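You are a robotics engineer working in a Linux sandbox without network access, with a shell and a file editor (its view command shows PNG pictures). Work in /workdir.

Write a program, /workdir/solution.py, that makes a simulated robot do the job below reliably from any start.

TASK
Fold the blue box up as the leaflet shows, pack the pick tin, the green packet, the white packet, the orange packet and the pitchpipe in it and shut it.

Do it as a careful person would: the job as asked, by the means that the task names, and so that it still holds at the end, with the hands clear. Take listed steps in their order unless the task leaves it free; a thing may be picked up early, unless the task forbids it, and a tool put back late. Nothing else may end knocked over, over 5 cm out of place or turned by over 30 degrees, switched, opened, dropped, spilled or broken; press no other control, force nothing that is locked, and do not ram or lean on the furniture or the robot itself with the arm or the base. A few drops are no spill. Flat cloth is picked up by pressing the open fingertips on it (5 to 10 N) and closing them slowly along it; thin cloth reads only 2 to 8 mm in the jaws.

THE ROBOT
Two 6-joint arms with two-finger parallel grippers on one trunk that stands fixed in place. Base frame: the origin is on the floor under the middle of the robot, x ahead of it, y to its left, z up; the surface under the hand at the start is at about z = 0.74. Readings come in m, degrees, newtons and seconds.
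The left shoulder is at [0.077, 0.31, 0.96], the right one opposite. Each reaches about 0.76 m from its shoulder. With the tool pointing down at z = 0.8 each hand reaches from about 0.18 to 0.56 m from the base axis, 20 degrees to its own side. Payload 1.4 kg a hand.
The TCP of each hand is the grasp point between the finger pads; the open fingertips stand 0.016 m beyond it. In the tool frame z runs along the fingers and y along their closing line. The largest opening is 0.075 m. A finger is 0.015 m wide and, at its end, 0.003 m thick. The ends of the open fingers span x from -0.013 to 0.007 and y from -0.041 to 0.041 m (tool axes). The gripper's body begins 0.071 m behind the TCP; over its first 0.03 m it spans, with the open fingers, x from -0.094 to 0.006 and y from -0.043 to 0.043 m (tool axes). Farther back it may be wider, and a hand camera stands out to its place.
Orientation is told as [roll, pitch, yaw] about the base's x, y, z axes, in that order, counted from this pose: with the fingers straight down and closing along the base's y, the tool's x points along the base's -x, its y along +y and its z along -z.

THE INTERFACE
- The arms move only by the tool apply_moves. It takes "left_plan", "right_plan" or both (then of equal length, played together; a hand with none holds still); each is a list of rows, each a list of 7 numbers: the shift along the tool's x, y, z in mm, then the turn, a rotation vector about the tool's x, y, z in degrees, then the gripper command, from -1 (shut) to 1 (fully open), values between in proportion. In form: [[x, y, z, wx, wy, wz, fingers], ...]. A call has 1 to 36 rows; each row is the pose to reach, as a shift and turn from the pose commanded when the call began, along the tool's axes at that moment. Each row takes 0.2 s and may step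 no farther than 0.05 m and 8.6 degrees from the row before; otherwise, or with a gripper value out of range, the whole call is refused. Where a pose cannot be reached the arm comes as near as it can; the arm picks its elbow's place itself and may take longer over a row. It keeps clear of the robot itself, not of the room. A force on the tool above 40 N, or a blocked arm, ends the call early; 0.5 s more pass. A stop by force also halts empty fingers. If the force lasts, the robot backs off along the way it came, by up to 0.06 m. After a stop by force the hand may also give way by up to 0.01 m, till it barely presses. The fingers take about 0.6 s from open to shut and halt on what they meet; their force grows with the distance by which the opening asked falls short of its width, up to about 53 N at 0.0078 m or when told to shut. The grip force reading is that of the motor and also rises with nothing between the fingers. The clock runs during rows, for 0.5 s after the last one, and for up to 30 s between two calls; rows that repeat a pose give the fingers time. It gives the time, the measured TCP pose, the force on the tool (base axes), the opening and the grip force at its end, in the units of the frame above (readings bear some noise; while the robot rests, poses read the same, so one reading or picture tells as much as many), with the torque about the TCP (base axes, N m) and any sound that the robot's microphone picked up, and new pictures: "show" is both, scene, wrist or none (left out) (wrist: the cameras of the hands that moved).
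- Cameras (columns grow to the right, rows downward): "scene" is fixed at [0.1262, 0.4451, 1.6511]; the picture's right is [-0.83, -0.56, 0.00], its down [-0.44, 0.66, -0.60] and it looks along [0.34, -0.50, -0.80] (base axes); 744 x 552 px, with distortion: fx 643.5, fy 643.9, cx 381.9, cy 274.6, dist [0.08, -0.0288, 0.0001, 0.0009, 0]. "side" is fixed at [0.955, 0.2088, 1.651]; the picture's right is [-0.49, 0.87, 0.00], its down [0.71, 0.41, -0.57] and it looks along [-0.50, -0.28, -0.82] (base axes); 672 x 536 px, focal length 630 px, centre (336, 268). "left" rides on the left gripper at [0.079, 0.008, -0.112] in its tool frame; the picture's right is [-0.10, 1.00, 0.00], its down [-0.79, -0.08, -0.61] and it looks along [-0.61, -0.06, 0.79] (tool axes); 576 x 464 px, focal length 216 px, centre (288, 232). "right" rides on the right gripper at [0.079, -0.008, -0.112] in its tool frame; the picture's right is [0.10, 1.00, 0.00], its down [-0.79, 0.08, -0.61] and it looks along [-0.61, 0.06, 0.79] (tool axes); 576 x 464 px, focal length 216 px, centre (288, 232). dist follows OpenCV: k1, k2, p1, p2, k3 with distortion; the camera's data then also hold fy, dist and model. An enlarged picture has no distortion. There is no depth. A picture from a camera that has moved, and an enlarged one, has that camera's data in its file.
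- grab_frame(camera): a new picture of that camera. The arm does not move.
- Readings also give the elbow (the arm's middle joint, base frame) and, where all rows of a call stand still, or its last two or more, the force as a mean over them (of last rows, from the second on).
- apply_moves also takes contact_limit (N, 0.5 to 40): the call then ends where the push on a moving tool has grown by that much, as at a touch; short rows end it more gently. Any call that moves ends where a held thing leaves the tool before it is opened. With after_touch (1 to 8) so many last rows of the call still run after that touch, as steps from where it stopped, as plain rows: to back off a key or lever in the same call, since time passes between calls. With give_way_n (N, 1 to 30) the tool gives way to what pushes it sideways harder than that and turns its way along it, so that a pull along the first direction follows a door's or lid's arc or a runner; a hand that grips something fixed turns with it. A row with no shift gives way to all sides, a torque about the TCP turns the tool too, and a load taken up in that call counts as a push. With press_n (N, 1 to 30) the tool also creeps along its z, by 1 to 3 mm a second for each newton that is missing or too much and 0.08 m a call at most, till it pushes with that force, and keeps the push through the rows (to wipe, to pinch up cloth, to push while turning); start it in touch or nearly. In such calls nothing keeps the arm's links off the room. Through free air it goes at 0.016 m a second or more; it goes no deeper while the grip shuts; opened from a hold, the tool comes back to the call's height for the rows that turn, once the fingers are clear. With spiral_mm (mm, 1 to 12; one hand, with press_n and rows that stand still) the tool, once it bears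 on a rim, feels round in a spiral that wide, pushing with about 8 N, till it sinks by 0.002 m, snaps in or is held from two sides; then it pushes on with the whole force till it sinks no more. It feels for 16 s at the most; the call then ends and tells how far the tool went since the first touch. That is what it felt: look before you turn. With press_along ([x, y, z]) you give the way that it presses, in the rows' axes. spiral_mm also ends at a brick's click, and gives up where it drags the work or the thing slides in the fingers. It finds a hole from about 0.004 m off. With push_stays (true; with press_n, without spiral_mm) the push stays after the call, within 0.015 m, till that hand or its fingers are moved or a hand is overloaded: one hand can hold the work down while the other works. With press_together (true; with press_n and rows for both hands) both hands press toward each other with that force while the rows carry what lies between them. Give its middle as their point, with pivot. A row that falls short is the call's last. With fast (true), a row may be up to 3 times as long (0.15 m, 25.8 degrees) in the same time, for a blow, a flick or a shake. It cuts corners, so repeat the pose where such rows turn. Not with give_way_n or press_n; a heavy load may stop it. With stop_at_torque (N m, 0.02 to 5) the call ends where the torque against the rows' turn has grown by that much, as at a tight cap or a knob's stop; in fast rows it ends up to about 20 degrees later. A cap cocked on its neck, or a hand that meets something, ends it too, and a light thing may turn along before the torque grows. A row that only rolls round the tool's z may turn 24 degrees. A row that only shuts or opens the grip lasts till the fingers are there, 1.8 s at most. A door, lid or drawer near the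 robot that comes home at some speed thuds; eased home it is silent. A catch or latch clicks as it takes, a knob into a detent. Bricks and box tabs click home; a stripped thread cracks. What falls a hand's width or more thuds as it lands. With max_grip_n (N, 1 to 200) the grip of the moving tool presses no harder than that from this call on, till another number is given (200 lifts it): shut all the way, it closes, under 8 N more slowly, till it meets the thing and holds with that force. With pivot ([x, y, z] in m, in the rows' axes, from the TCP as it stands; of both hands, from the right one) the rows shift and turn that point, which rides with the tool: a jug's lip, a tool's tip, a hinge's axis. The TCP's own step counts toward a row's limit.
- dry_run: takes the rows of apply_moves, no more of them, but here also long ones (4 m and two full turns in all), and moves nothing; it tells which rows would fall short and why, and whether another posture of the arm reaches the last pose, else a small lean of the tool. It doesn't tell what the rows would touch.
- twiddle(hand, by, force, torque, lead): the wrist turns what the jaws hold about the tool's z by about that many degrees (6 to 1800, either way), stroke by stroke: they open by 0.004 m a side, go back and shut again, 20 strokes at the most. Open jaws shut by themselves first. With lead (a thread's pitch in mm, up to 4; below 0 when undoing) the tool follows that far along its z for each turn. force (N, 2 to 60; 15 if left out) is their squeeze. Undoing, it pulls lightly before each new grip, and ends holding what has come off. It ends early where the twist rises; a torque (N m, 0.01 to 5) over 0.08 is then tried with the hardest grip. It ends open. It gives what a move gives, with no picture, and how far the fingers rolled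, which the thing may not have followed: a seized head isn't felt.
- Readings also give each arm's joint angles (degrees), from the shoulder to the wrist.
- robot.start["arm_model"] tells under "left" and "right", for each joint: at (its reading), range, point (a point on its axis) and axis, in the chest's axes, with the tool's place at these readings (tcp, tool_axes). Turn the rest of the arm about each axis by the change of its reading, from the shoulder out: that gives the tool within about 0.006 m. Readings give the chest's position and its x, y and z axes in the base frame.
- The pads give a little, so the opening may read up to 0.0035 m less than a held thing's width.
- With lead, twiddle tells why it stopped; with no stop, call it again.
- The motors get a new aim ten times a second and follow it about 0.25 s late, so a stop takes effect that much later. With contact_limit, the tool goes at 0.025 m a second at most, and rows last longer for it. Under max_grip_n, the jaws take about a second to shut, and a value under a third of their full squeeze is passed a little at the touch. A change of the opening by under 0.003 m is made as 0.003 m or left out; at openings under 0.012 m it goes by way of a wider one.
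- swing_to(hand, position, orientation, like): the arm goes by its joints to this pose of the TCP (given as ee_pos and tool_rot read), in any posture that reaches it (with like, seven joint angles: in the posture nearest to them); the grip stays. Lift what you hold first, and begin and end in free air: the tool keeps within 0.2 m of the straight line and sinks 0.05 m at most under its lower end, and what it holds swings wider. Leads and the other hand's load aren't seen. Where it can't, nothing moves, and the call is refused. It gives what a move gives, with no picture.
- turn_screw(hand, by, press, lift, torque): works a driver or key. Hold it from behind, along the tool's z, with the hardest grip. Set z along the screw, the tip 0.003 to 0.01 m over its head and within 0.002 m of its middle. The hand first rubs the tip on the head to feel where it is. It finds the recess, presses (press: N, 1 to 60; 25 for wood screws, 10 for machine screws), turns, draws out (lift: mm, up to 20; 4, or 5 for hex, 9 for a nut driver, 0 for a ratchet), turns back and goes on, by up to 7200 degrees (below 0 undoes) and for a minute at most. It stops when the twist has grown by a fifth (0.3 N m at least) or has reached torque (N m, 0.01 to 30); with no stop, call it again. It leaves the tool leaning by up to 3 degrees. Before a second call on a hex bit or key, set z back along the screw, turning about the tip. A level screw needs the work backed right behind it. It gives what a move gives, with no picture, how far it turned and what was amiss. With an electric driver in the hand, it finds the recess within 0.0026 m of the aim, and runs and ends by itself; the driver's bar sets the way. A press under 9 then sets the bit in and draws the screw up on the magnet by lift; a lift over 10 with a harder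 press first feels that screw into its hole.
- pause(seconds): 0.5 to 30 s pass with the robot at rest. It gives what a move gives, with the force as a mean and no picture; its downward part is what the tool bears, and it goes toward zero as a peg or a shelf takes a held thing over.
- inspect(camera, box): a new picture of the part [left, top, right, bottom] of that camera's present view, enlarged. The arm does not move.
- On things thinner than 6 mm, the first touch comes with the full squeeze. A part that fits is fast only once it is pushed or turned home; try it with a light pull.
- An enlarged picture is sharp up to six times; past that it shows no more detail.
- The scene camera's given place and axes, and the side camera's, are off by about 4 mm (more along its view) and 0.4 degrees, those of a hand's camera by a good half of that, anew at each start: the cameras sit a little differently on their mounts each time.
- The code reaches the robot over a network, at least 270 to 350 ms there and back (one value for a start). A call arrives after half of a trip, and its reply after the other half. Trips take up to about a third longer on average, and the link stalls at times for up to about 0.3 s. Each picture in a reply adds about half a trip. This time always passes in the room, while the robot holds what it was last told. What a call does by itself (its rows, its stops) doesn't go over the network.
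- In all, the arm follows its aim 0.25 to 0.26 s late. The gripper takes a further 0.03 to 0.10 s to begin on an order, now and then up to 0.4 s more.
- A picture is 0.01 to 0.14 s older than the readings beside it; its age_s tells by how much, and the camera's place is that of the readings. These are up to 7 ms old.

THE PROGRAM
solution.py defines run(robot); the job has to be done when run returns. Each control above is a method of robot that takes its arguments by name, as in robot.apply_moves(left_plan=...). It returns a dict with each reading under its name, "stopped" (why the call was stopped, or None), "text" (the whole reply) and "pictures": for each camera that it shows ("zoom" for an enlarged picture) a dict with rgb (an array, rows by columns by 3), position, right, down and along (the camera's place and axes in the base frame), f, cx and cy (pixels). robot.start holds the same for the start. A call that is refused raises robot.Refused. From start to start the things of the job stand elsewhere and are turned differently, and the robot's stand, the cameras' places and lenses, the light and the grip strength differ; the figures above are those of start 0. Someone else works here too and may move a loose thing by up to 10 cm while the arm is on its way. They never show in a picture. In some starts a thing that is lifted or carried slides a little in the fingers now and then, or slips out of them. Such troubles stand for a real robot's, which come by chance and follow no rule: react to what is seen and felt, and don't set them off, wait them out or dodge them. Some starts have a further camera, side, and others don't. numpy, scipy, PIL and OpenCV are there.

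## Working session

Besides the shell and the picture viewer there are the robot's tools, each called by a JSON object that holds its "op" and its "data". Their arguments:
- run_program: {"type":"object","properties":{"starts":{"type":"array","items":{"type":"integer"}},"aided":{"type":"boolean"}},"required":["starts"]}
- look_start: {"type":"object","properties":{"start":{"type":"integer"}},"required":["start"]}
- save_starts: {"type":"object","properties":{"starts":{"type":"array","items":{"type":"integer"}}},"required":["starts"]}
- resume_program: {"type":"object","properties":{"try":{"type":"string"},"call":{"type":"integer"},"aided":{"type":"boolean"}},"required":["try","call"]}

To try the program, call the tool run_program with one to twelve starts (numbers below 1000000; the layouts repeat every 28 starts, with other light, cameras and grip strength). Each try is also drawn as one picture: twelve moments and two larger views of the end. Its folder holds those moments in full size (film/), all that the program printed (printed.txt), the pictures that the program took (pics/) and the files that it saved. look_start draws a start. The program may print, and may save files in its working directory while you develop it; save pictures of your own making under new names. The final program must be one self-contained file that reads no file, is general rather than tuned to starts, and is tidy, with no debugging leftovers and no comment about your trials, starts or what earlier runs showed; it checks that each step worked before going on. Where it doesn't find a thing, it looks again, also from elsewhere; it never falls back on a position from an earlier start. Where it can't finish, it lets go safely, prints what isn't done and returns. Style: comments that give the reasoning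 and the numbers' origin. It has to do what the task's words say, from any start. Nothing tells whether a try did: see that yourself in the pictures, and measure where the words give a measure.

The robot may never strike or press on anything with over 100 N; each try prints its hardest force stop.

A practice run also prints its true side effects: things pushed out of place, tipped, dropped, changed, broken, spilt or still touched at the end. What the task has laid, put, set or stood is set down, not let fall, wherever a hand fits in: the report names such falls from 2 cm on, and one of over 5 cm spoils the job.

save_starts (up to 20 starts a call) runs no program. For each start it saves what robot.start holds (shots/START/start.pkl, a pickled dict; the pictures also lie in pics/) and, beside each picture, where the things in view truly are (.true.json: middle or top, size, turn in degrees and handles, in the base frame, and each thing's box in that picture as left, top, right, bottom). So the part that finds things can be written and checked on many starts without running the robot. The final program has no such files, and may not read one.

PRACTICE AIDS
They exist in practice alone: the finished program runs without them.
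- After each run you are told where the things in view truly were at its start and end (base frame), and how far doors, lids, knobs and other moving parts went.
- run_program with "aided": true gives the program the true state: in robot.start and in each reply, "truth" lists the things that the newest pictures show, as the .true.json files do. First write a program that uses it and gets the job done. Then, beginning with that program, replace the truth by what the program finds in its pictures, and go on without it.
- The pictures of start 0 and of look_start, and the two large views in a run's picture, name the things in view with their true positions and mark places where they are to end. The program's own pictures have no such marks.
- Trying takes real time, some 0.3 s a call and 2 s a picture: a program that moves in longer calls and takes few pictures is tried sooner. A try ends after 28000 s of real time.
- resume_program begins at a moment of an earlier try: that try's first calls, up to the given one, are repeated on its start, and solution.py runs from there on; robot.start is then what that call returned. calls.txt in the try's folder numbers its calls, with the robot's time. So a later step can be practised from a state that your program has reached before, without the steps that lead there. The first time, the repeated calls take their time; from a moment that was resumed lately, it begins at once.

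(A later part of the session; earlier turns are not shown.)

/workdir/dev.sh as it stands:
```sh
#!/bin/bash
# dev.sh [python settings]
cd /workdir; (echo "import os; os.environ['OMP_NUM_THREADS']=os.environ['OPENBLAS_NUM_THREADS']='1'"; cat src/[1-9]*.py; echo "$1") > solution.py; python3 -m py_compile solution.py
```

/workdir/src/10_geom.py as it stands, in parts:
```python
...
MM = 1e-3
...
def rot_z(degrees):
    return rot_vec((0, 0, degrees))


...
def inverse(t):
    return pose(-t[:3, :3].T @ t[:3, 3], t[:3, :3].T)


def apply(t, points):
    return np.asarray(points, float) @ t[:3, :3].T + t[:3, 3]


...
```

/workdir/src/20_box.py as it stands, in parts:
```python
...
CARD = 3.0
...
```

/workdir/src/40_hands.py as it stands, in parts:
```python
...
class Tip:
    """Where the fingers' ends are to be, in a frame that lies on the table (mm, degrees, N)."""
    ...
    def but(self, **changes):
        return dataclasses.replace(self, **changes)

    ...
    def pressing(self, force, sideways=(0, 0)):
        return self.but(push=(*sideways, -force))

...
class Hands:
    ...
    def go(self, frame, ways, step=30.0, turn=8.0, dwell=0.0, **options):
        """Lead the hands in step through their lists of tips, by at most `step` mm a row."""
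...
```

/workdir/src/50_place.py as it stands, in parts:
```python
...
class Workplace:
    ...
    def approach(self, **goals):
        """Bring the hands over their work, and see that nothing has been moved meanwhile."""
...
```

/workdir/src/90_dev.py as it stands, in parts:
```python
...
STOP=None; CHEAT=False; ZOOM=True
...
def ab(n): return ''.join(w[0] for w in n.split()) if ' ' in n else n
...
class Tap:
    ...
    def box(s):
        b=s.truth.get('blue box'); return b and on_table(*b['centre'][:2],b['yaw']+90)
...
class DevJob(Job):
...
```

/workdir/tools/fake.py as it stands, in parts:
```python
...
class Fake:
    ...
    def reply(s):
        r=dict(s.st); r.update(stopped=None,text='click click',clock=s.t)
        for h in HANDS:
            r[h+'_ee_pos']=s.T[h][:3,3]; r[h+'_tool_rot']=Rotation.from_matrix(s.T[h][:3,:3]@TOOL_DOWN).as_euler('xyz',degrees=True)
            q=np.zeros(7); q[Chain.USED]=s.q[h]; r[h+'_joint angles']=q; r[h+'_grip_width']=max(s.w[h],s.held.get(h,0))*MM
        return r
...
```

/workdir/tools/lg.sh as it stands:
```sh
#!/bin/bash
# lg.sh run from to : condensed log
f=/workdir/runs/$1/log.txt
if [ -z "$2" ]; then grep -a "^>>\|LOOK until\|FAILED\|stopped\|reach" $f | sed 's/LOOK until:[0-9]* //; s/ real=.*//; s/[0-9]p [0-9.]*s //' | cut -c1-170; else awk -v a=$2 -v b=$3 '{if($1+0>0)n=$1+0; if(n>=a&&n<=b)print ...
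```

{"op": "run_program", "data": {"starts": [2,4,10,0,7], "aided": true}}

```text
start 2: the program ran to its end; ended at 250 s after 204 calls; force stops 0; side effects: none; picture: runs/064_start2/film.png
truly, at the start (base frame, m): blue box middle [0.457, -0.178, 0.741], turned -120.0 degrees; pick tin middle [0.551, -0.007, 0.748], turned -179.0 degrees; blue box inside top [0.458, -0.179, 0.743], turned -120.0 degrees; green packet middle [0.338, 0.058, 0.749], turned 90.0 degrees; white packet middle [0.659, 0.038, 0.748], turned -165.0 degrees; orange packet middle [0.352, -0.345, 0.75], turned -32.0 degrees; pitchpipe middle [0.517, -0.411, 0.748], turned 57.0 degrees; blue box right front ear middle [0.317, -0.224, 0.741], turned to -0.0 degrees (shut 90.0, open 0.0); blue box right side middle [0.401, -0.273, 0.741], turned to 0.0 degrees (shut 90.0, open 0.0); blue box front wall middle [0.375, -0.13, 0.741], turned to -0.0 degrees (shut 90.0, open 0.0); blue box wall top middle [0.352, -0.116, 0.741], turned to -0.0 degrees (shut 90.0, open 0.0); blue box right back ear middle [0.483, -0.321, 0.741], turned to 0.0 degrees (shut 90.0, open 0.0); blue box inner wall middle [0.329, -0.103, 0.741], turned to 0.0 degrees (shut 90.0, open 0.0); blue box left front ear middle [0.429, -0.034, 0.741], turned to -0.0 degrees (shut 90.0, open 0.0); blue box back wall middle [0.539, -0.227, 0.741], turned to -0.0 degrees (shut 90.0, open 0.0); hand brush middle [0.455, 0.335, 0.889], turned -88.0 degrees
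truly, at the end (base frame, m): blue box middle [0.432, -0.112, 0.742], turned -96.0 degrees; pick tin middle [0.512, 0.113, 0.748], turned -180.0 degrees; blue box inside top [0.434, -0.112, 0.743], turned -96.0 degrees; green packet middle [0.358, 0.087, 0.749], turned 89.0 degrees; white packet middle [0.661, 0.075, 0.748], turned -162.0 degrees; orange packet middle [0.352, -0.345, 0.75], turned -32.0 degrees; pitchpipe middle [0.517, -0.411, 0.748], turned 57.0 degrees; blue box left side middle [0.443, -0.002, 0.742], turned to -0.0 degrees (shut 90.0, open 0.0); blue box right side middle [0.422, -0.222, 0.741], turned to -0.0 degrees (shut 90.0, open 0.0); blue box right back ear middle [0.516, -0.231, 0.742], turned to 0.5 degrees (shut 90.0, open 0.0); blue box left front ear middle [0.346, 0.007, 0.742], turned to 0.5 degrees (shut 90.0, open 0.0); blue box left back ear middle [0.538, -0.012, 0.742], turned to 0.3 degrees (shut 90.0, open 0.0); blue box right front ear middle [0.325, -0.212, 0.742], turned to 1.1 degrees (shut 90.0, open 0.0); blue box back wall middle [0.527, -0.121, 0.742], turned to 0.0 degrees (shut 90.0, open 0.0); blue box front wall middle [0.338, -0.103, 0.742], turned to 0.3 degrees (shut 90.0, open 0.0); blue box wall top middle [0.311, -0.1, 0.742], turned to -0.0 degrees (shut 90.0, open 0.0)
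truly, parts that move: blue box right front ear turns from 90 (shut) to 0 (open) degrees: -0 at the start, -0 to 1.2 on the way, 1.1 at the end; blue box right side turns from 90 (shut) to 0 (open) degrees: 0 at the start, -0.1 to 0.1 on the way, -0 at the end; blue box front wall turns from 90 (shut) to 0 (open) degrees: -0 at the start, -0 to 0.4 on the way, 0.3 at the end; blue box wall top turns from 90 (shut) to 0 (open) degrees: -0 at the start, -0 to -0 on the way, -0 at the end; blue box right back ear turns from 90 (shut) to 0 (open) degrees: 0 at the start, 0 to 0.5 on the way, 0.5 at the end; blue box inner wall turns from 90 (shut) to 0 (open) degrees: 0 at the start, 0 to 0 on the way, -0 at the end; blue box left front ear turns from 90 (shut) to 0 (open) degrees: -0 at the start, -0 to 0.5 on the way, 0.5 at the end; blue box back wall turns from 90 (shut) to 0 (open) degrees: -0 at the start, -0 to 0.1 on the way, 0 at the end
NOT DONE lay_out: the box does not come to its place

start 4: the program ran to its end; ended at 952 s after 653 calls; force stops 4, the hardest at 60 N; side effects: none; picture: runs/064_start4/film.png
truly, at the start (base frame, m): blue box middle [0.386, -0.065, 0.741], turned -100.0 degrees; pick tin middle [0.33, 0.201, 0.748], turned -133.0 degrees; blue box inside top [0.388, -0.065, 0.743], turned -100.0 degrees; green packet middle [0.545, 0.166, 0.749], turned 96.0 degrees; white packet middle [0.426, 0.125, 0.748], turned -156.0 degrees; orange packet middle [0.357, -0.264, 0.75], turned 94.0 degrees; pitchpipe middle [0.432, -0.356, 0.748], turned 138.0 degrees; hand brush middle [0.405, 0.385, 0.889], turned -88.0 degrees; blue box right side middle [0.368, -0.173, 0.741], turned to 0.0 degrees (shut 90.0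, open 0.0); blue box right front ear middle [0.272, -0.157, 0.741], turned to -0.0 degrees (shut 90.0, open 0.0); blue box right back ear middle [0.461, -0.189, 0.741], turned to 0.0 degrees (shut 90.0, open 0.0); blue box front wall middle [0.292, -0.049, 0.741], turned to -0.0 degrees (shut 90.0, open 0.0); blue box wall top middle [0.266, -0.044, 0.741], turned to -0.0 degrees (shut 90.0, open 0.0); blue box back wall middle [0.48, -0.081, 0.741], turned to -0.0 degrees (shut 90.0, open 0.0); blue box inner wall middle [0.24, -0.04, 0.741], turned to -0.0 degrees (shut 90.0, open 0.0); blue box right lid wing middle [0.555, -0.195, 0.741], turned to 0.0 degrees (shut 90.0, open 0.0)
truly, at the end (base frame, m): blue box middle [0.41, -0.085, 0.742], turned -90.0 degrees; pick tin middle [0.33, 0.201, 0.748], turned -133.0 degrees; blue box inside top [0.412, -0.085, 0.743], turned -90.0 degrees; green packet middle [0.545, 0.166, 0.749], turned 96.0 degrees; white packet middle [0.426, 0.125, 0.748], turned -156.0 degrees; orange packet middle [0.357, -0.264, 0.75], turned 94.0 degrees; pitchpipe middle [0.432, -0.356, 0.748], turned 138.0 degrees; blue box right front ear middle [0.342, -0.148, 0.77], turned to 89.9 degrees (shut 90.0, open 0.0); blue box inner wall middle [0.261, -0.086, 0.743], turned to 2.9 degrees (shut 90.0, open 0.0); blue box wall top middle [0.288, -0.086, 0.742], turned to 1.1 degrees (shut 90.0, open 0.0); blue box front wall middle [0.315, -0.086, 0.742], turned to -0.2 degrees (shut 90.0, open 0.0); blue box left front ear middle [0.341, -0.023, 0.771], turned to 88.8 degrees (shut 90.0, open 0.0); blue box right side middle [0.41, -0.176, 0.765], turned to 79.5 degrees (shut 90.0, open 0.0); hand brush middle [0.405, 0.385, 0.889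], turned -88.0 degrees; blue box left side middle [0.41, 0.006, 0.765], turned to 78.1 degrees (shut 90.0, open 0.0); blue box right back ear middle [0.478, -0.15, 0.769], turned to 90.7 degrees (shut 90.0, open 0.0)
truly, parts that move: blue box right side turns from 90 (shut) to 0 (open) degrees: 0 at the start, -0.1 to 139.2 on the way, 79.5 at the end; blue box right front ear turns from 90 (shut) to 0 (open) degrees: -0 at the start, -9.7 to 158 on the way, 89.9 at the end; blue box right back ear turns from 90 (shut) to 0 (open) degrees: 0 at the start, -9.7 to 162.8 on the way, 90.7 at the end; blue box front wall turns from 90 (shut) to 0 (open) degrees: -0 at the start, -0.2 to 0.7 on the way, -0.2 at the end; blue box wall top turns from 90 (shut) to 0 (open) degrees: -0 at the start, -0.1 to 1.6 on the way, 1.1 at the end; blue box back wall turns from 90 (shut) to 0 (open) degrees: -0 at the start, -0.6 to 0.2 on the way, 0 at the end; blue box inner wall turns from 90 (shut) to 0 (open) degrees: -0 at the start, -0.4 to 3.1 on the way, 2.9 at the end; blue box right lid wing turns from 90 (shut) to 0 (open) degrees: 0 at the start, 0 to 0.1 on the way, 0.1 at the end
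NOT DONE build_front: could not lock the front wall

start 10: the program ran to its end; ended at 575 s after 402 calls; force stops 3, the hardest at 40 N; side effects: none; picture: runs/064_start10/film.png
truly, at the start (base frame, m): blue box middle [0.426, -0.097, 0.741], turned -89.0 degrees; pick tin middle [0.482, 0.156, 0.748], turned 23.0 degrees; blue box inside top [0.428, -0.097, 0.743], turned -89.0 degrees; green packet middle [0.315, 0.168, 0.749], turned -18.0 degrees; white packet middle [0.358, 0.085, 0.748], turned 4.0 degrees; orange packet middle [0.334, -0.267, 0.75], turned -6.0 degrees; pitchpipe middle [0.527, -0.336, 0.748], turned 12.0 degrees; blue box right front ear middle [0.331, -0.209, 0.741], turned to -0.0 degrees (shut 90.0, open 0.0); blue box right side middle [0.428, -0.207, 0.741], turned to 0.0 degrees (shut 90.0, open 0.0); blue box front wall middle [0.331, -0.098, 0.741], turned to -0.0 degrees (shut 90.0, open 0.0); blue box wall top middle [0.304, -0.099, 0.741], turned to -0.0 degrees (shut 90.0, open 0.0); blue box inner wall middle [0.277, -0.1, 0.741], turned to 0.0 degrees (shut 90.0, open 0.0); blue box left front ear middle [0.326, 0.011, 0.741], turned to -0.0 degrees (shut 90.0, open 0.0); blue box right back ear middle [0.523, -0.205, 0.741], turned to 0.0 degrees (shut 90.0, open 0.0); blue box left side middle [0.424, 0.014, 0.741], turned to 0.0 degrees (shut 90.0, open 0.0); blue box back wall middle [0.521, -0.095, 0.741], turned to -0.0 degrees (shut 90.0, open 0.0)
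truly, at the end (base frame, m): blue box middle [0.406, -0.06, 0.741], turned -89.0 degrees; pick tin middle [0.482, 0.156, 0.748], turned 23.0 degrees; blue box inside top [0.408, -0.06, 0.743], turned -89.0 degrees; green packet middle [0.315, 0.168, 0.749], turned -18.0 degrees; white packet middle [0.358, 0.085, 0.748], turned 4.0 degrees; orange packet middle [0.354, -0.314, 0.75], turned -10.0 degrees; pitchpipe middle [0.527, -0.336, 0.748], turned 12.0 degrees; blue box left side middle [0.405, 0.031, 0.765], turned to 79.5 degrees (shut 90.0, open 0.0); blue box left front ear middle [0.337, 0.001, 0.77], turned to 89.0 degrees (shut 90.0, open 0.0); blue box left back ear middle [0.478, 0.006, 0.769], turned to 80.7 degrees (shut 90.0, open 0.0); blue box inner wall middle [0.258, -0.062, 0.745], turned to 6.5 degrees (shut 90.0, open 0.0); blue box wall top middle [0.284, -0.062, 0.742], turned to 1.5 degrees (shut 90.0, open 0.0); blue box right front ear middle [0.338, -0.124, 0.771], turned to 87.1 degrees (shut 90.0, open 0.0); blue box front wall middle [0.311, -0.061, 0.742], turned to 0.1 degrees (shut 90.0, open 0.0); blue box back wall middle [0.502, -0.059, 0.742], turned to 0.0 degrees (shut 90.0, open 0.0); blue box right back ear middle [0.477, -0.125, 0.77], turned to 87.5 degrees (shut 90.0, open 0.0)
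truly, parts that move: blue box right front ear turns from 90 (shut) to 0 (open) degrees: -0 at the start, -9.5 to 154 on the way, 87.1 at the end; blue box right side turns from 90 (shut) to 0 (open) degrees: 0 at the start, 0 to 139.1 on the way, 76.9 at the end; blue box front wall turns from 90 (shut) to 0 (open) degrees: -0 at the start, -0.3 to 0.6 on the way, 0.1 at the end; blue box wall top turns from 90 (shut) to 0 (open) degrees: -0 at the start, -0.1 to 14.7 on the way, 1.5 at the end; blue box inner wall turns from 90 (shut) to 0 (open) degrees: 0 at the start, -0.1 to 22.9 on the way, 6.5 at the end; blue box left front ear turns from 90 (shut) to 0 (open) degrees: -0 at the start, -9.6 to 157.8 on the way, 89 at the end; blue box right back ear turns from 90 (shut) to 0 (open) degrees: 0 at the start, -9.5 to 156.6 on the way, 87.5 at the end; blue box left side turns from 90 (shut) to 0 (open) degrees: 0 at the start, -0.1 to 139.1 on the way, 79.5 at the end
NOT DONE build_front: could not lock the front wall

start 0: the program ran to its end; ended at 604 s after 383 calls; force stops 1, the hardest at 40 N; side effects: none; picture: runs/064_start0/film.png
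truly, at the start (base frame, m): blue box middle [0.43, -0.06, 0.741], turned -85.0 degrees; pick tin middle [0.619, 0.153, 0.748], turned -83.0 degrees; blue box inside top [0.432, -0.06, 0.743], turned -85.0 degrees; green packet middle [0.54, 0.152, 0.749], turned 97.0 degrees; white packet middle [0.37, 0.199, 0.748], turned 78.0 degrees; orange packet middle [0.446, -0.323, 0.75], turned 163.0 degrees; pitchpipe middle [0.589, -0.294, 0.748], turned -115.0 degrees; hand brush middle [0.405, 0.385, 0.889], turned -88.0 degrees; blue box right front ear middle [0.344, -0.178, 0.741], turned to -0.0 degrees (shut 90.0, open 0.0); blue box wall top middle [0.309, -0.071, 0.741], turned to -0.0 degrees (shut 90.0, open 0.0); blue box inner wall middle [0.282, -0.074, 0.741], turned to 0.0 degrees (shut 90.0, open 0.0); blue box front wall middle [0.336, -0.069, 0.741], turned to -0.0 degrees (shut 90.0, open 0.0); blue box right side middle [0.441, -0.169, 0.741], turned to 0.0 degrees (shut 90.0, open 0.0); sponge middle [0.402, 0.675, 0.866]; blue box left front ear middle [0.323, 0.041, 0.741], turned to -0.0 degrees (shut 90.0, open 0.0); blue box left side middle [0.42, 0.05, 0.741], turned to 0.0 degrees (shut 90.0, open 0.0)
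truly, at the end (base frame, m): blue box middle [0.383, -0.071, 0.742], turned -90.0 degrees; pick tin middle [0.619, 0.153, 0.748], turned -83.0 degrees; blue box inside top [0.385, -0.071, 0.743], turned -90.0 degrees; green packet middle [0.54, 0.152, 0.749], turned 97.0 degrees; white packet middle [0.37, 0.199, 0.748], turned 78.0 degrees; orange packet middle [0.446, -0.323, 0.75], turned 163.0 degrees; pitchpipe middle [0.589, -0.294, 0.748], turned -115.0 degrees; blue box inner wall middle [0.27, -0.071, 0.789], turned to 45.3 degrees (shut 90.0, open 0.0); blue box left side middle [0.383, 0.021, 0.765], turned to 78.1 degrees (shut 90.0, open 0.0); blue box left back ear middle [0.452, -0.005, 0.77], turned to 88.7 degrees (shut 90.0, open 0.0); blue box wall top middle [0.267, -0.071, 0.764], turned to 31.6 degrees (shut 90.0, open 0.0); blue box right front ear middle [0.314, -0.133, 0.77], turned to 87.9 degrees (shut 90.0, open 0.0); blue box front wall middle [0.29, -0.071, 0.751], turned to 24.6 degrees (shut 90.0, open 0.0); blue box left front ear middle [0.315, -0.008, 0.771], turned to 89.4 degrees (shut 90.0, open 0.0); blue box back wall middle [0.479, -0.07, 0.742], turned to -0.0 degrees (shut 90.0, open 0.0); blue box right side middle [0.384, -0.161, 0.765], turned to 80.4 degrees (shut 90.0, open 0.0)
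truly, parts that move: blue box right front ear turns from 90 (shut) to 0 (open) degrees: -0 at the start, -11.4 to 155.3 on the way, 87.9 at the end; blue box wall top turns from 90 (shut) to 0 (open) degrees: -0 at the start, -0 to 76.8 on the way, 31.6 at the end; blue box inner wall turns from 90 (shut) to 0 (open) degrees: 0 at the start, -0.1 to 111.7 on the way, 45.3 at the end; blue box front wall turns from 90 (shut) to 0 (open) degrees: -0 at the start, -0.3 to 90.5 on the way, 24.6 at the end; blue box right side turns from 90 (shut) to 0 (open) degrees: 0 at the start, -0.1 to 140 on the way, 80.4 at the end; blue box left front ear turns from 90 (shut) to 0 (open) degrees: -0 at the start, -9.2 to 158.1 on the way, 89.4 at the end; blue box left side turns from 90 (shut) to 0 (open) degrees: 0 at the start, -0.1 to 138.9 on the way, 78.1 at the end; blue box left back ear turns from 90 (shut) to 0 (open) degrees: 0 at the start, -9.2 to 157.9 on the way, 88.7 at the end
NOT DONE build_front: could not lock the front wall

start 7: the program ran to its end; ended at 76 s after 50 calls; force stops 0; side effects: none; picture: runs/064_start7/film.png
truly, at the start (base frame, m): blue box middle [0.404, -0.213, 0.741], turned -75.0 degrees; pick tin middle [0.314, -0.007, 0.748], turned -144.0 degrees; blue box inside top [0.406, -0.213, 0.743], turned -75.0 degrees; green packet middle [0.399, -0.02, 0.749], turned -178.0 degrees; white packet middle [0.511, 0.042, 0.748], turned -38.0 degrees; orange packet middle [0.371, -0.473, 0.75], turned -128.0 degrees; pitchpipe middle [0.546, -0.388, 0.748], turned -28.0 degrees; hand brush middle [0.405, 0.285, 0.889], turned -88.0 degrees; blue box right front ear middle [0.339, -0.345, 0.741], turned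 to -0.0 degrees (shut 90.0, open 0.0); blue box inner wall middle [0.261, -0.252, 0.741], turned to -0.0 degrees (shut 90.0, open 0.0); blue box wall top middle [0.286, -0.245, 0.741], turned to -0.0 degrees (shut 90.0, open 0.0); blue box front wall middle [0.312, -0.238, 0.741], turned to -0.0 degrees (shut 90.0, open 0.0); sponge middle [0.402, 0.575, 0.866]; blue box right side middle [0.433, -0.32, 0.741], turned to 0.0 degrees (shut 90.0, open 0.0); sanding block middle [0.485, 0.575, 0.865], turned -84.0 degrees; maple blank middle [0.574, 0.47, 0.862], turned -90.0 degrees
truly, at the end (base frame, m): blue box middle [0.404, -0.213, 0.741], turned -75.0 degrees; pick tin middle [0.314, -0.007, 0.748], turned -144.0 degrees; blue box inside top [0.406, -0.213, 0.743], turned -75.0 degrees; green packet middle [0.399, -0.02, 0.749], turned -178.0 degrees; white packet middle [0.511, 0.042, 0.748], turned -38.0 degrees; orange packet middle [0.371, -0.473, 0.75], turned -128.0 degrees; pitchpipe middle [0.546, -0.388, 0.748], turned -28.0 degrees; blue box right front ear middle [0.339, -0.345, 0.742], turned to -0.0 degrees (shut 90.0, open 0.0); blue box left side middle [0.375, -0.107, 0.742], turned to 0.1 degrees (shut 90.0, open 0.0); blue box right side middle [0.433, -0.32, 0.742], turned to 0.1 degrees (shut 90.0, open 0.0); blue box front wall middle [0.312, -0.238, 0.742], turned to -0.0 degrees (shut 90.0, open 0.0); blue box wall top middle [0.286, -0.245, 0.742], turned to -0.0 degrees (shut 90.0, open 0.0); blue box inner wall middle [0.261, -0.252, 0.742], turned to -0.0 degrees (shut 90.0, open 0.0); blue box left front ear middle [0.281, -0.133, 0.742], turned to -0.0 degrees (shut 90.0, open 0.0); blue box left back ear middle [0.467, -0.082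, 0.742], turned to 0.1 degrees (shut 90.0, open 0.0); blue box right back ear middle [0.524, -0.294, 0.742], turned to 0.1 degrees (shut 90.0, open 0.0)
truly, parts that move: blue box right front ear turns from 90 (shut) to 0 (open) degrees: -0 at the start, -0 to -0 on the way, -0 at the end; blue box inner wall turns from 90 (shut) to 0 (open) degrees: -0 at the start, -0 to -0 on the way, -0 at the end; blue box wall top turns from 90 (shut) to 0 (open) degrees: -0 at the start, -0 to -0 on the way, -0 at the end; blue box front wall turns from 90 (shut) to 0 (open) degrees: -0 at the start, -0 to -0 on the way, -0 at the end; blue box right side turns from 90 (shut) to 0 (open) degrees: 0 at the start, 0 to 0.1 on the way, 0.1 at the end; blue box left side turns from 90 (shut) to 0 (open) degrees: 0 at the start, 0 to 0.1 on the way, 0.1 at the end; blue box left front ear turns from 90 (shut) to 0 (open) degrees: -0 at the start, -0 to -0 on the way, -0 at the end; blue box left back ear turns from 90 (shut) to 0 (open) degrees: 0 at the start, 0 to 0.1 on the way, 0.1 at the end
NOT DONE lay_out: there is no free way for the hands
```

```bash
cd /workdir; grep -a "SURVEY" runs/064*/log.txt | cut -c10-330; for s in 2 4 10 0 7; do grep -a " survey:" runs/064_start$s/log.txt | grep -a "F(" | tail -3 | cut -c1-110; done; tools/lg.sh 064_start2 80 125 130
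```

```text
start0/log.txt:SURVEY table [ 244. -436.] 0.0 box [435.5 -60.9] 5 bias [-5.3  1.4] pick :(0,2)5 green:(-1,1)-1 white:(-1,0)0 orang:(1,0)5 pitch:(2,-1)0 off {'left': ([ 0.8, -0.8,  1.1, -2.2,  1.8,  1.4]), 'right': ([ 0.4, -0.3,  0.1, -1.5,  1.5, -0.2])} m [([-0. ,  1.9,  0. ]), ([ 0.3,  1.1, -1.2])]
start10/log.txt:SURVEY table [ 237. -437.] -0.5 box [ 426.6 -100.9] 1 bias [-0.6  4.9] pick :(-1,2)13 green:(-2,-2)0 white:(-1,-3)2 orang:(3,-2)-2 pitch:(4,0)0 off {'left': ([ 1.1, -0.8,  1.3, -2.5,  0.4, -0.8]), 'right': ([-0.2, -0. , -0.2,  0.7,  0.8, -3.3])} m [([0.6, 1.8, 1.5]), ([ 0.6,  1.3, -4.9])]
start2/log.txt:SURVEY table [ 293. -482.] 1.0 box [ 456.8 -173.5] -30 bias [ 2.4 -3.8] pick :(2,-1)-1 green:(3,2)0 white:(-0,-2)3 orang:(-1,1)2 pitch:(-0,-1)0 off {'left': ([-0.1,  0.5, -0.9,  2.6,  2.4, -0.3]), 'right': ([ 0.3, -1. ,  1.2, -2.2, -2.3, -1.5])} m [([-2.5, -2.1,  2.9]), ([-0.8,  0.9, -4.2])]
start4/log.txt:SURVEY table [ 240. -436.] 0.5 box [385.3 -65. ] -10 bias [0.7 0.2] pick :(0,3)7 green:(1,-0)0 white:(0,3)0 orang:(-1,2)-4 pitch:(0,-0)0 off {'left': ([ 0.5, -0.3,  0.7, -0.2,  1.7,  0.8]), 'right': ([ 0.7, -0.4,  0.2, -0.6,  1.6,  2.5])} m [([ 0.4,  0.1, -1.1]), ([1.9, 1.5, 6.5])]
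start7/log.txt:SURVEY table [ 243. -530.] 0.5 box [ 404.2 -210. ] 16 bias [-1.  -2.9] pick :(2,-0)0 green:(3,1)4 white:(1,-1)2 orang:(-3,-0)2 pitch:(0,-3)0 off {'left': ([-0.5,  0.5, -0.5,  1.6,  1.3, -2.4]), 'right': ([ 0.2, -1. ,  1.2, -1.1, -0.6,  1.8])} m [([ 1.4, -0.9,  2.8]), ([-0.1,  2.7, -6.1])]
26 survey:1134 l(-3,37,1)w0F(-4,3,14) r(61,-72,3)w0F(-2,-2,17) box(2,-4,1)0/0 
27 survey:1135 l(-3,37,6)w0F(4,-1,13) r(62,-70,6)w0F(2,0,9) box(2,-4,1)0/0 
28 survey:1136 l(-0,38,66)w0F(-6,1,1) r(63,-70,64)w0F(-1,0,-3) box(2,-4,2)0/0 
32 survey:1134 l(19,57,2)w0F(-3,1,11) r(42,-69,2)w0F(0,-1,14) box(1,0,1)-0/0 
33 survey:1135 l(20,57,5)w0F(-4,3,9) r(43,-67,5)w0F(-3,-2,11) box(1,0,1)-0/0 
34 survey:1136 l(22,56,64)w0F(3,-2,-3) r(44,-66,62)w0F(2,1,-2) box(1,0,1)-0/0 
32 survey:1134 l(32,64,3)w0F(0,0,18) r(30,-65,3)w0F(-3,0,15) box(-1,4,1)0/0 
33 survey:1135 l(33,62,6)w0F(-5,4,10) r(32,-62,6)w0F(-2,-2,12) box(-1,4,1)0/0 
34 survey:1136 l(34,63,63)w0F(0,0,-2) r(32,-62,62)w0F(0,1,-2) box(-1,5,1)0/0 
32 survey:1134 l(36,66,1)w0F(0,1,17) r(25,-62,2)w0F(-3,-1,14) box(-5,1,1)-0/0 
33 survey:1135 l(38,64,6)w0F(1,0,11) r(27,-60,6)w0F(-3,-2,10) box(-5,1,1)-0/0 
34 survey:1136 l(39,64,62)w0F(2,-2,-2) r(25,-60,63)w0F(0,0,-2) box(-5,1,1)-0/0 
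32 survey:1134 l(48,72,0)w0F(0,0,16) r(16,-53,4)w0F(1,-1,16) box(-1,-3,1)-1/0 
33 survey:1135 l(50,68,6)w0F(-1,4,11) r(17,-53,6)w0F(0,-2,13) box(-1,-3,1)-1/0 
34 survey:1136 l(51,65,62)w0F(1,-3,-2) r(19,-53,63)w0F(2,-2,-2) box(-1,-3,1)-1/0 
80 drag:1372 l(86,28,4)w0F(0,0,20) r(-27,-165,4)w0F(1,-4,13) box(30,-72,1)-30/0 
81 drag:1374 l(12,102,7)w0F(5,-4,8) r(-12,-115,5)w0F(-5,-5,10) box(8,-18,1)-12/0 
82 drag:1374 l(7,107,4)w0F(5,-3,11) r(-5,-110,6)w0F(-6,-3,2) box(8,-14,1)-10/0 
83 drag:1374 l(7,106,5)w0F(3,-1,13) r(1,-107,7)w0F(-4,-2,3) box(8,-14,1)-10/0 
84 drag:1374 l(7,107,4)w0F(2,0,15) r(4,-109,6)w0F(-6,-2,5) box(8,-14,1)-10/0 
85 drag:1379 l(6,107,73)w0F(3,-1,-2) r(2,-108,73)w0F(-1,-2,-2) box(8,-14,2)-10/0 
89 LOOK settle:1418 4p 0.5s 1033/1005 e(-1,-0)-0.6
90 reach_for_box:1341 l(1,111,61)w0F(-6,2,0) r(-2,-110,59)w0F(3,1,-1) box(-1,-0,2)-1/0 
94 LOOK reach_for_box:1342 4p 0.5s 957/929 e(-0,-1)-0.6
95 drag:1369 l(-1,112,5)w0F(3,-2,15) r(-3,-111,4)w0F(1,1,11) box(-0,-1,1)-1/0 
96 drag:1372 l(25,97,4)w0F(4,-4,17) r(-12,-121,5)w0F(-1,-1,6) box(8,-14,1)-10/0 
97 drag:1374 l(20,98,4)w0F(7,-4,14) r(-11,-118,4)w0F(-4,-4,10) box(8,-13,1)-9/0 
98 drag:1374 l(13,104,2)w0F(4,-2,17) r(11,-100,7)w0F(-2,-1,2) box(7,-9,2)-7/0 
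99 drag:1374 l(13,104,2)w0F(7,-4,19) r(12,-103,5)w0F(5,3,5) box(7,-9,1)-7/0 
100 drag:1374 l(13,104,2)w0F(7,-4,16) r(10,-104,5)w0F(4,5,10) box(7,-9,1)-7/0 
101 drag:1379 l(14,105,72)w0F(0,1,-2) r(9,-104,72)w0F(0,1,-2) box(7,-8,2)-7/0 
105 LOOK settle:1418 4p 0.5s 975/942 e(-0,0)0.0
106 reach_for_box:1341 l(-0,113,61)w0F(-6,3,0) r(-2,-111,59)w0F(4,2,0) box(-0,0,2)0/0 
110 LOOK reach_for_box:1342 4p 0.5s 945/912 e(-0,0)0.0
111 drag:1369 l(-1,114,5)w0F(4,-2,14) r(-1,-113,4)w0F(1,1,14) box(-0,0,1)0/0 
112 drag:1372 l(18,104,3)w0F(2,0,14) r(-8,-117,5)w0F(-4,-2,8) box(7,-8,1)-7/0 
113 drag:1374 l(16,104,4)w0F(6,-2,14) r(-8,-116,4)w0F(-5,-4,10) box(7,-8,1)-7/0 
114 drag:1374 l(12,106,2)w0F(5,0,18) r(-6,-115,5)w0F(-6,-4,7) box(6,-8,1)-7/0 
115 drag:1374 l(12,107,1)w0F(4,0,18) r(-6,-114,5)w0F(-5,-4,7) box(6,-8,1)-7/0 
116 drag:1374 l(11,107,1)w0F(5,0,19) r(13,-102,7)w0F(-3,-1,2) box(6,-8,1)-7/0 
117 drag:1379 l(12,108,72)w0F(0,-1,-2) r(11,-102,72)w0F(-2,-1,-2) box(6,-8,2)-7/0 
121 LOOK settle:1418 4p 0.4s 957/925 e(-0,-0)-0.6
122 reach_for_box:1341 l(1,111,61)w0F(-4,1,1) r(-1,-112,60)w0F(3,1,-1) box(-0,-0,2)-1/0 
```

```bash
cd /workdir && tools/lg.sh 064_start4 | cut -c1-110 | head -42; tools/lg.sh 064_start7 35 60 130
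```

```text
27 reach_for_box:1341 l(23,56,61)w0F(-4,2,0) r(43,-66,60)w0F(3,2,-1) box(1,0,1)-0/0 
31 LOOK reach_for_box:1342 908/889 e(1,0)-0.4
>> END survey call 34 t=49
35 reach_for_box:1341 l(-1,110,61)w0F(-5,2,1) r(-1,-110,60)w0F(-1,0,-1) box(0,-0,1)-0/0 
39 LOOK reach_for_box:1342 1002/962 e(0,-1)-0.3
51 reach_for_box:1341 l(-2,113,59)w0F(5,-2,-1) r(-1,-112,61)w0F(4,2,-1) box(1,-1,2)0/0 
55 LOOK reach_for_box:1342 1075/1033 e(1,-1)0.3
67 reach_for_box:1341 l(-0,112,61)w0F(-3,2,1) r(-1,-113,59)w0F(1,0,0) box(-0,-1,2)-0/0 
71 LOOK reach_for_box:1342 1075/1039 e(0,-1)-0.4
>> END lay_out call 82 t=103
>> refound 108 pick :(-96,-47)49
>> Could not prise up the left side (something has been moved); looking again.
92 683/663 e(0,-1)-0.2
103 650/629 e(1,-1)-0.3 ls:4(4)
114 669/648 e(0,-1)0.3 ls:4(4)
121 prise:1473 r(1,106,9)w53F(-5,-5,6) box(-0,0,1)0/0 ls:18 stopped in row 6 (right hand): the force on the to
>> Could not prise up the left side (stopped in row 6 (right hand): the force on the tool passed its limit at 
127 667/645 e(0,-1)0.1 ls:5(5)
138 658/636 e(1,-2)0.1 ls:11(11)
152 886/827 e(0,-0)0.0 ls:78(79)
159 prise:1473 r(-2,-109,3)w66F(-1,0,11) box(1,-3,1)0/0 stopped in row 2 (right hand): the force on the tool p
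>> Could not prise up the right side (stopped in row 2 (right hand): the force on the tool passed its limit at
165 754/724 e(0,-0)0.1 rs:-1(0)
176 670/645 e(0,-0)-0.2 rs:6(7)
187 667/643 e(-0,-0)0.3 rs:8(8)
194 prise:1473 r(-7,-104,2)w63F(1,0,16) box(0,-5,1)0/0 stopped in row 3 (right hand): the force on the tool pa
>> Could not prise up the right side (stopped in row 3 (right hand): the force on the tool passed its limit at
200 749/729 e(0,-0)-0.3 rs:8(8)
211 660/630 e(-0,0)0.3 rs:10(11)
225 940/910 e(-0,0)-0.5 rs:22(23)
239 945/867 e(-0,-0)-0.5 rs:79(80)
>> END raise_sides call 239 t=347
254 954/922 e(-0,-1)-0.4 ls:76(76) lfe:90(90)
269 842/779 e(-1,-1)-0.5 ls:71(71) lbe:91(91)
278 turn_ear:1548 l(-36,27,4)w0F(0,0,3) r(-118,-80,5)w0F(0,-1,2) box(1,3,1)-1/0 rfe:5 stopped in row 7 (right 
>> Could not fold the right front ear in (stopped in row 7 (right hand): the force on the tool passed its limi
285 1027/941 e(-1,-0)0.2 rs:79(80) rfe:7(7)
300 990/928 e(-1,-0)0.2 rs:76(76) rfe:89(90)
315 972/893 e(-1,-0)0.2 rs:73(73) rbe:93(93)
>> END turn_ears call 315 t=471
326 631/567 e(-1,-0)0.1 inner:0(0)
337 629/570 e(0,0)0.1 inner:0(0)
35 carry:1260 r(-32,224,56)w60F(1,0,0) box(-0,0,1)-1/0 
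39 look_in:1213 r(28,-8,89)w73F(-1,0,0) box(-0,0,1)-1/0 
43 locate:1204 box(-0,0,1)-1/0 
47 LOCATE carry:1261 10p pick :(2,-2)0 moved 2
>> NOT DONE lay_out: there is no free way for the hands
48 let_go:1060 box(-0,0,1)-1/0 
49 let_go:1060 box(-0,0,1)-1/0 
50 rise:963 box(-0,0,1)-1/0 
```

```bash
cd /workdir && for s in 4 10 0; do echo == $s; grep -a "prise:" runs/064_start$s/log.txt | grep -av LOOK | sed 's/prise:[0-9]* //; s/ box.*[0-9]\/[0-9.]*//' | awk 'NR%5==3||NR%5==4||NR%5==0' | paste - - - | cut -c1-200 | head -14; done
```

```text
== 4
97 r(-0,102,13)w72F(1,0,1) 	98 r(-3,103,0)w72F(2,-3,25) 	99 r(-3,100,9)w49F(-3,-7,28) ls:4 
108 r(0,102,12)w72F(-3,-5,0) 	109 r(-2,103,1)w72F(1,-3,24) 	110 r(-3,99,8)w50F(-3,-8,32) 
119 r(1,104,13)w72F(-5,-6,2) 	120 r(-2,103,0)w72F(0,-6,24) 	121 r(1,106,9)w53F(-5,-5,6) ls:18 stopped in row 6 (right hand): the force on the tool passed its limit at 40 N (the readings are from
133 r(-6,97,-1)w72F(2,-5,28) ls:4 	134 r(-7,97,7)w50F(-3,-8,34) ls:11 	135 r(-0,97,74)w72F(-2,-3,0) 
158 r(-6,-112,-1)w72F(-1,1,29) 	159 r(-2,-109,3)w66F(-1,0,11) stopped in row 2 (right hand): the force on the tool passed its limit at 40 N (the readings are from	166 r(-4,-103,66)w72F(1,0,1) 
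172 r(-9,-105,11)w49F(1,4,28) rs:7 	173 r(-3,-100,73)w72F(2,3,-1) 	177 r(-5,-104,64)w72F(4,1,-1) 
183 r(-9,-105,11)w49F(1,3,27) rs:8 	184 r(-2,-98,75)w72F(-3,-1,0) 	188 r(-4,-103,65)w72F(3,1,0) 
194 r(-7,-104,2)w63F(1,0,16) stopped in row 3 (right hand): the force on the tool passed its limit at 40 N (the readings are from	201 r(-5,-104,66)w72F(0,0,2) 	205 r(-2,-104,9)w72F(0,0,2) 
208 r(-3,-103,71)w72F(1,1,-1) 	316 r(-142,-48,71)w72F(-1,0,2) 	320 r(-142,-48,15)w72F(0,-1,2) 
323 r(-140,-46,79)w72F(4,2,-2) rfe:90 lfe:90 	327 r(-144,-47,69)w72F(2,2,0) 	331 r(-143,-48,15)w72F(0,1,2) 
334 r(-139,-48,77)w72F(4,2,-2) rfe:90 lfe:90 	338 r(-143,-47,69)w72F(2,2,-2) 	342 r(-143,-46,13)w72F(2,0,1) 
345 r(-140,-48,77)w72F(2,2,-1) rfe:90 	349 r(-143,-47,68)w72F(1,2,-1) 	353 r(-143,-47,14)w72F(1,-1,2) 
356 r(-139,-47,77)w72F(2,3,-1) rfe:90 	360 r(-143,-47,68)w72F(2,2,0) 	364 r(-143,-48,12)w72F(-2,-4,1) 
367 r(-141,-47,78)w72F(2,4,-1) rfe:90 ls:75 	377 r(-140,-48,70)w72F(2,3,-1) 	381 r(-140,-48,15)w72F(0,-1,2) 
== 10
54 r(-3,104,2)w71F(-2,-6,23) 	55 r(-3,97,9)w48F(-3,-8,30) 	56 r(0,100,78)w72F(0,0,-2) 
65 r(-4,103,2)w71F(1,-2,23) 	66 r(-4,99,10)w50F(-2,-8,29) ls:3 	67 r(-1,99,78)w72F(0,0,-3) 
76 r(-3,104,1)w71F(-1,-6,21) 	77 r(-3,99,10)w50F(-3,-6,29) ls:39 	78 r(0,99,77)w72F(1,1,-2) ls:17 
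101 r(-2,-106,1)w71F(-4,4,27) 	102 r(-4,-103,14)w50F(2,4,26) 	103 r(0,-99,78)w71F(4,3,-2) 
112 r(-2,-106,1)w71F(-2,6,26) 	113 r(-4,-102,13)w48F(1,3,26) 	114 r(-0,-98,78)w72F(0,1,-3) 
123 r(-2,-105,1)w72F(-2,4,26) 	124 r(-1,-105,12)w50F(4,1,7) rs:3 stopped in row 7 (right hand): the force on the tool passed its limit at 40 N (the readings are from	131 r(-4,-103,66)w72F(4,3,-1) 
137 r(-10,-103,12)w51F(0,1,28) rs:39 	138 r(-3,-98,74)w72F(2,0,-2) rs:16 	257 r(-142,-43,72)w72F(0,0,2) 
263 r(-145,-46,15)w49F(3,3,19) rfe:94 	264 r(-137,-46,78)w72F(1,0,-1) rfe:88 	268 r(-141,-45,69)w72F(3,3,-1) 
274 r(-144,-45,15)w49F(3,3,18) inner:2 rfe:94 rs:73 	275 r(-138,-45,79)w72F(1,0,-1) rfe:88 	279 r(-141,-44,69)w72F(3,2,0) 
285 r(-145,-46,15)w50F(2,2,17) rfe:94 	286 r(-138,-45,78)w72F(4,3,0) rfe:88 	290 r(-141,-44,70)w72F(1,1,0) 
296 r(-145,-46,14)w49F(5,4,18) rfe:93 rs:75 	297 r(-138,-45,79)w72F(3,1,-1) rfe:88 	301 r(-142,-46,69)w72F(1,1,-1) 
307 r(-144,-46,14)w50F(3,2,19) rfe:93 	308 r(-137,-45,78)w72F(4,2,-2) rfe:88 	318 r(-143,-47,70)w72F(2,1,-2) 
324 r(-149,-51,17)w50F(-1,0,2) inner:3 rfe:93 rs:76 stopped in row 12 (right hand): the held thing left the tool; the commanded pose is now the measured	331 r(-142,-47,67)w71F(3,1,0) 	335 r(-142,-45,1
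338 r(-138,-46,76)w72F(3,2,-1) rfe:88 inner:6 top:1 		
== 0
120 r(-3,103,2)w71F(-1,-6,25) 	121 r(-3,100,10)w49F(-4,-6,27) ls:4 	122 r(1,99,77)w72F(-2,-2,-2) 
131 r(-2,102,2)w71F(-1,-5,24) 	132 r(-3,99,9)w51F(-4,-7,29) ls:42 	133 r(-1,99,78)w72F(-3,-3,0) ls:18 
156 r(-2,-106,1)w71F(-3,4,26) 	157 r(-1,-105,4)w61F(2,-2,10) rs:2 stopped in row 4 (right hand): the force on the tool passed its limit at 40 N (the readings are from	164 r(-3,-103,68)w72F(1,-1,2) 
170 r(-10,-105,11)w49F(0,3,30) rs:10 	171 r(-2,-98,74)w72F(2,1,-1) 	249 r(-147,-49,69)w72F(1,2,1) 
255 r(-143,-51,14)w49F(8,4,28) rfe:103 lfe:94 rs:71 ls:74 	256 r(-144,-48,74)w72F(5,2,-2) rfe:88 lfe:90 	260 r(-146,-47,66)w72F(4,2,-1) 
266 r(-147,-52,14)w51F(6,3,28) inner:17 top:18 rfe:96 lfe:93 ls:76 	267 r(-143,-48,76)w72F(1,0,0) rfe:88 inner:3 top:4 lfe:90 	
```

```bash
cd /workdir && cat > exp/x1.py <<'E'
def note(s,tag,h='right'):
    H=s.hands; B=s.box.frame; t=inverse(B)@H.tip(h); w=H.width(h); T=H.robot
    a,b=[apply(t,[0,k*w/2*MM,0])*1000 for k in (1,-1)]
    c=T.box(); c=inverse(B)@c
    sys.stdout.write(f"{tag} {a} {b} w{w:.1f} g{H.reply[h+'_gripper_force']:.0f} F{np.round(B[:3,:3].T@H.reply[h+'_ft_force'])} box{c[:2,3]*1000-T.bias[:2]} {({ab(k):round(v) for k,v in T.seen.items() if abs(v)>1})}\n".replace('  ',' ').replace('[ ','['))
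def exp(s):
    s.approach(right=Tip((0,-20,70),(-5,0)))
    for lean in ((0,0),(-15,0),(-30,0),(-5,-27),(-18,-16)):
        s.go(right=[Tip((0,-20,14),lean)]); o=''
        for z in (5,2,-2,-7,-13):
            s.go(step=8,dwell=.2,right=[Tip((0,-20,z),lean)]); p=apply(inverse(s.box.frame),s.hands.tip('right')[:3,3])*1000
            o+=f" {z}:{p[2]:.1f}/{s.hands.reply['right_ft_force'][2]:.0f}"
        sys.stdout.write(f'{lean}{o}\n'); s.go(right=[Tip((0,-20,14),lean)])
    s.go(right=[Tip((0,-20,60),(-5,0))])
    for panel,edge,out,yaw,lean in (('right side',(0,-133.2),(0,-1),0,(-15,0)),('right side',(0,-133.2),(0,-1),0,(0,0)),('inner',(-173.7,-47),(-1,0),90,(0,0))):
        out=np.array(out)
        def tip(rock, width, z=CARD, beyond=0):
            place = edge + out * (beyond - width * math.cos(math.radians(rock)))
            return Tip((*place, z), lean - rock * out, yaw, width, -int(np.sign(rot_z(yaw)[:2, 1] @ out)))
        s.approach(right=tip(0,72,70,5)); s.go(right=[tip(-3.5,72,15,5)]); note(s,panel)
        s.go(step=8,right=[tip(-3.5,72,5,5),tip(-3.5,72,beyond=5).pressing(12)]); note(s,'press')
        for rock,width,beyond in ((-3.5, 68, 1), (-2.5, 65, -1), (1, 62, -2), (4, 59, -2), (8, 56, -2)):
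            s.go(step=8,dwell=.2,right=[tip(rock,width,beyond=beyond).pressing(15)]); note(s,f'{rock} {width}')
        s.go(right=[tip(8,56,8).but(width=72),tip(0,72,70)])
DevJob.exp=exp; DevJob.steps=lambda s:[s.exp]*20; STOP='exp'
E
./dev.sh "$(cat exp/x1.py)"; ls runs/064_start4/state*
```

```text
runs/064_start4/state_239_346.70.pkl
runs/064_start4/state_315_471.40.pkl
runs/064_start4/state_34_49.00.pkl
runs/064_start4/state_82_102.70.pkl
```

{"op": "resume_program", "data": {"try": "064_start4", "call": 82, "aided": true}}

```text
start 4: the program crashed; ended at 105 s after 0 calls; force stops 0; side effects: none; picture: runs/065_start4/film.png
truly, at the start (base frame, m): blue box middle [0.386, -0.065, 0.741], turned -100.0 degrees; pick tin middle [0.33, 0.201, 0.748], turned -133.0 degrees; blue box inside top [0.388, -0.065, 0.743], turned -100.0 degrees; green packet middle [0.545, 0.166, 0.749], turned 96.0 degrees; white packet middle [0.426, 0.125, 0.748], turned -156.0 degrees; orange packet middle [0.357, -0.264, 0.75], turned 94.0 degrees; pitchpipe middle [0.432, -0.356, 0.748], turned 138.0 degrees; hand brush middle [0.405, 0.385, 0.889], turned -88.0 degrees; blue box right side middle [0.368, -0.173, 0.741], turned to 0.0 degrees (shut 90.0, open 0.0); blue box right front ear middle [0.272, -0.157, 0.741], turned to -0.0 degrees (shut 90.0, open 0.0); blue box right back ear middle [0.461, -0.189, 0.741], turned to 0.0 degrees (shut 90.0, open 0.0); blue box front wall middle [0.292, -0.049, 0.741], turned to -0.0 degrees (shut 90.0, open 0.0); blue box wall top middle [0.266, -0.044, 0.741], turned to -0.0 degrees (shut 90.0, open 0.0); blue box back wall middle [0.48, -0.081, 0.741], turned to -0.0 degrees (shut 90.0, open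 0.0); blue box inner wall middle [0.24, -0.04, 0.741], turned to -0.0 degrees (shut 90.0, open 0.0); blue box right lid wing middle [0.555, -0.195, 0.741], turned to 0.0 degrees (shut 90.0, open 0.0)
truly, at the end (base frame, m): blue box middle [0.42, -0.081, 0.742], turned -94.0 degrees; pick tin middle [0.33, 0.201, 0.748], turned -133.0 degrees; blue box inside top [0.422, -0.081, 0.743], turned -94.0 degrees; green packet middle [0.545, 0.166, 0.749], turned 96.0 degrees; white packet middle [0.426, 0.125, 0.748], turned -156.0 degrees; orange packet middle [0.357, -0.264, 0.75], turned 94.0 degrees; pitchpipe middle [0.432, -0.356, 0.748], turned 138.0 degrees; blue box left side middle [0.428, 0.029, 0.742], turned to -0.0 degrees (shut 90.0, open 0.0); blue box right side middle [0.413, -0.191, 0.742], turned to -0.0 degrees (shut 90.0, open 0.0); blue box right back ear middle [0.507, -0.197, 0.742], turned to 0.1 degrees (shut 90.0, open 0.0); blue box left front ear middle [0.33, 0.035, 0.742], turned to 0.2 degrees (shut 90.0, open 0.0); blue box left back ear middle [0.522, 0.022, 0.742], turned to 0.1 degrees (shut 90.0, open 0.0); blue box right front ear middle [0.316, -0.184, 0.742], turned to 0.1 degrees (shut 90.0, open 0.0); blue box back wall middle [0.515, -0.087, 0.742], turned to 0.0 degrees (shut 90.0, open 0.0); blue box front wall middle [0.325, -0.075, 0.742], turned to 0.0 degrees (shut 90.0, open 0.0); blue box wall top middle [0.298, -0.073, 0.742], turned to 0.0 degrees (shut 90.0, open 0.0)
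truly, parts that move: blue box right side turns from 90 (shut) to 0 (open) degrees: 0 at the start, -0.1 to 0.1 on the way, -0 at the end; blue box right front ear turns from 90 (shut) to 0 (open) degrees: -0 at the start, -0 to 0.1 on the way, 0.1 at the end; blue box right back ear turns from 90 (shut) to 0 (open) degrees: 0 at the start, 0 to 0.1 on the way, 0.1 at the end; blue box front wall turns from 90 (shut) to 0 (open) degrees: -0 at the start, -0 to -0 on the way, 0 at the end; blue box wall top turns from 90 (shut) to 0 (open) degrees: -0 at the start, -0 to -0 on the way, 0 at the end; blue box back wall turns from 90 (shut) to 0 (open) degrees: -0 at the start, -0 to 0.1 on the way, 0 at the end; blue box inner wall turns from 90 (shut) to 0 (open) degrees: -0 at the start, -0 to -0 on the way, -0 at the end; blue box right lid wing turns from 90 (shut) to 0 (open) degrees: 0 at the start, 0 to 0 on the way, 0 at the end
Traceback (most recent call last):
  File "solution.py", line 1948, in run
    T.start.update({k:v for k,v in S['model'].items() if k not in T.start}); T.start.setdefault('pictures',{})
                                   ~^^^^^^^^^
TypeError: 'NoneType' object is not subscriptable
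```

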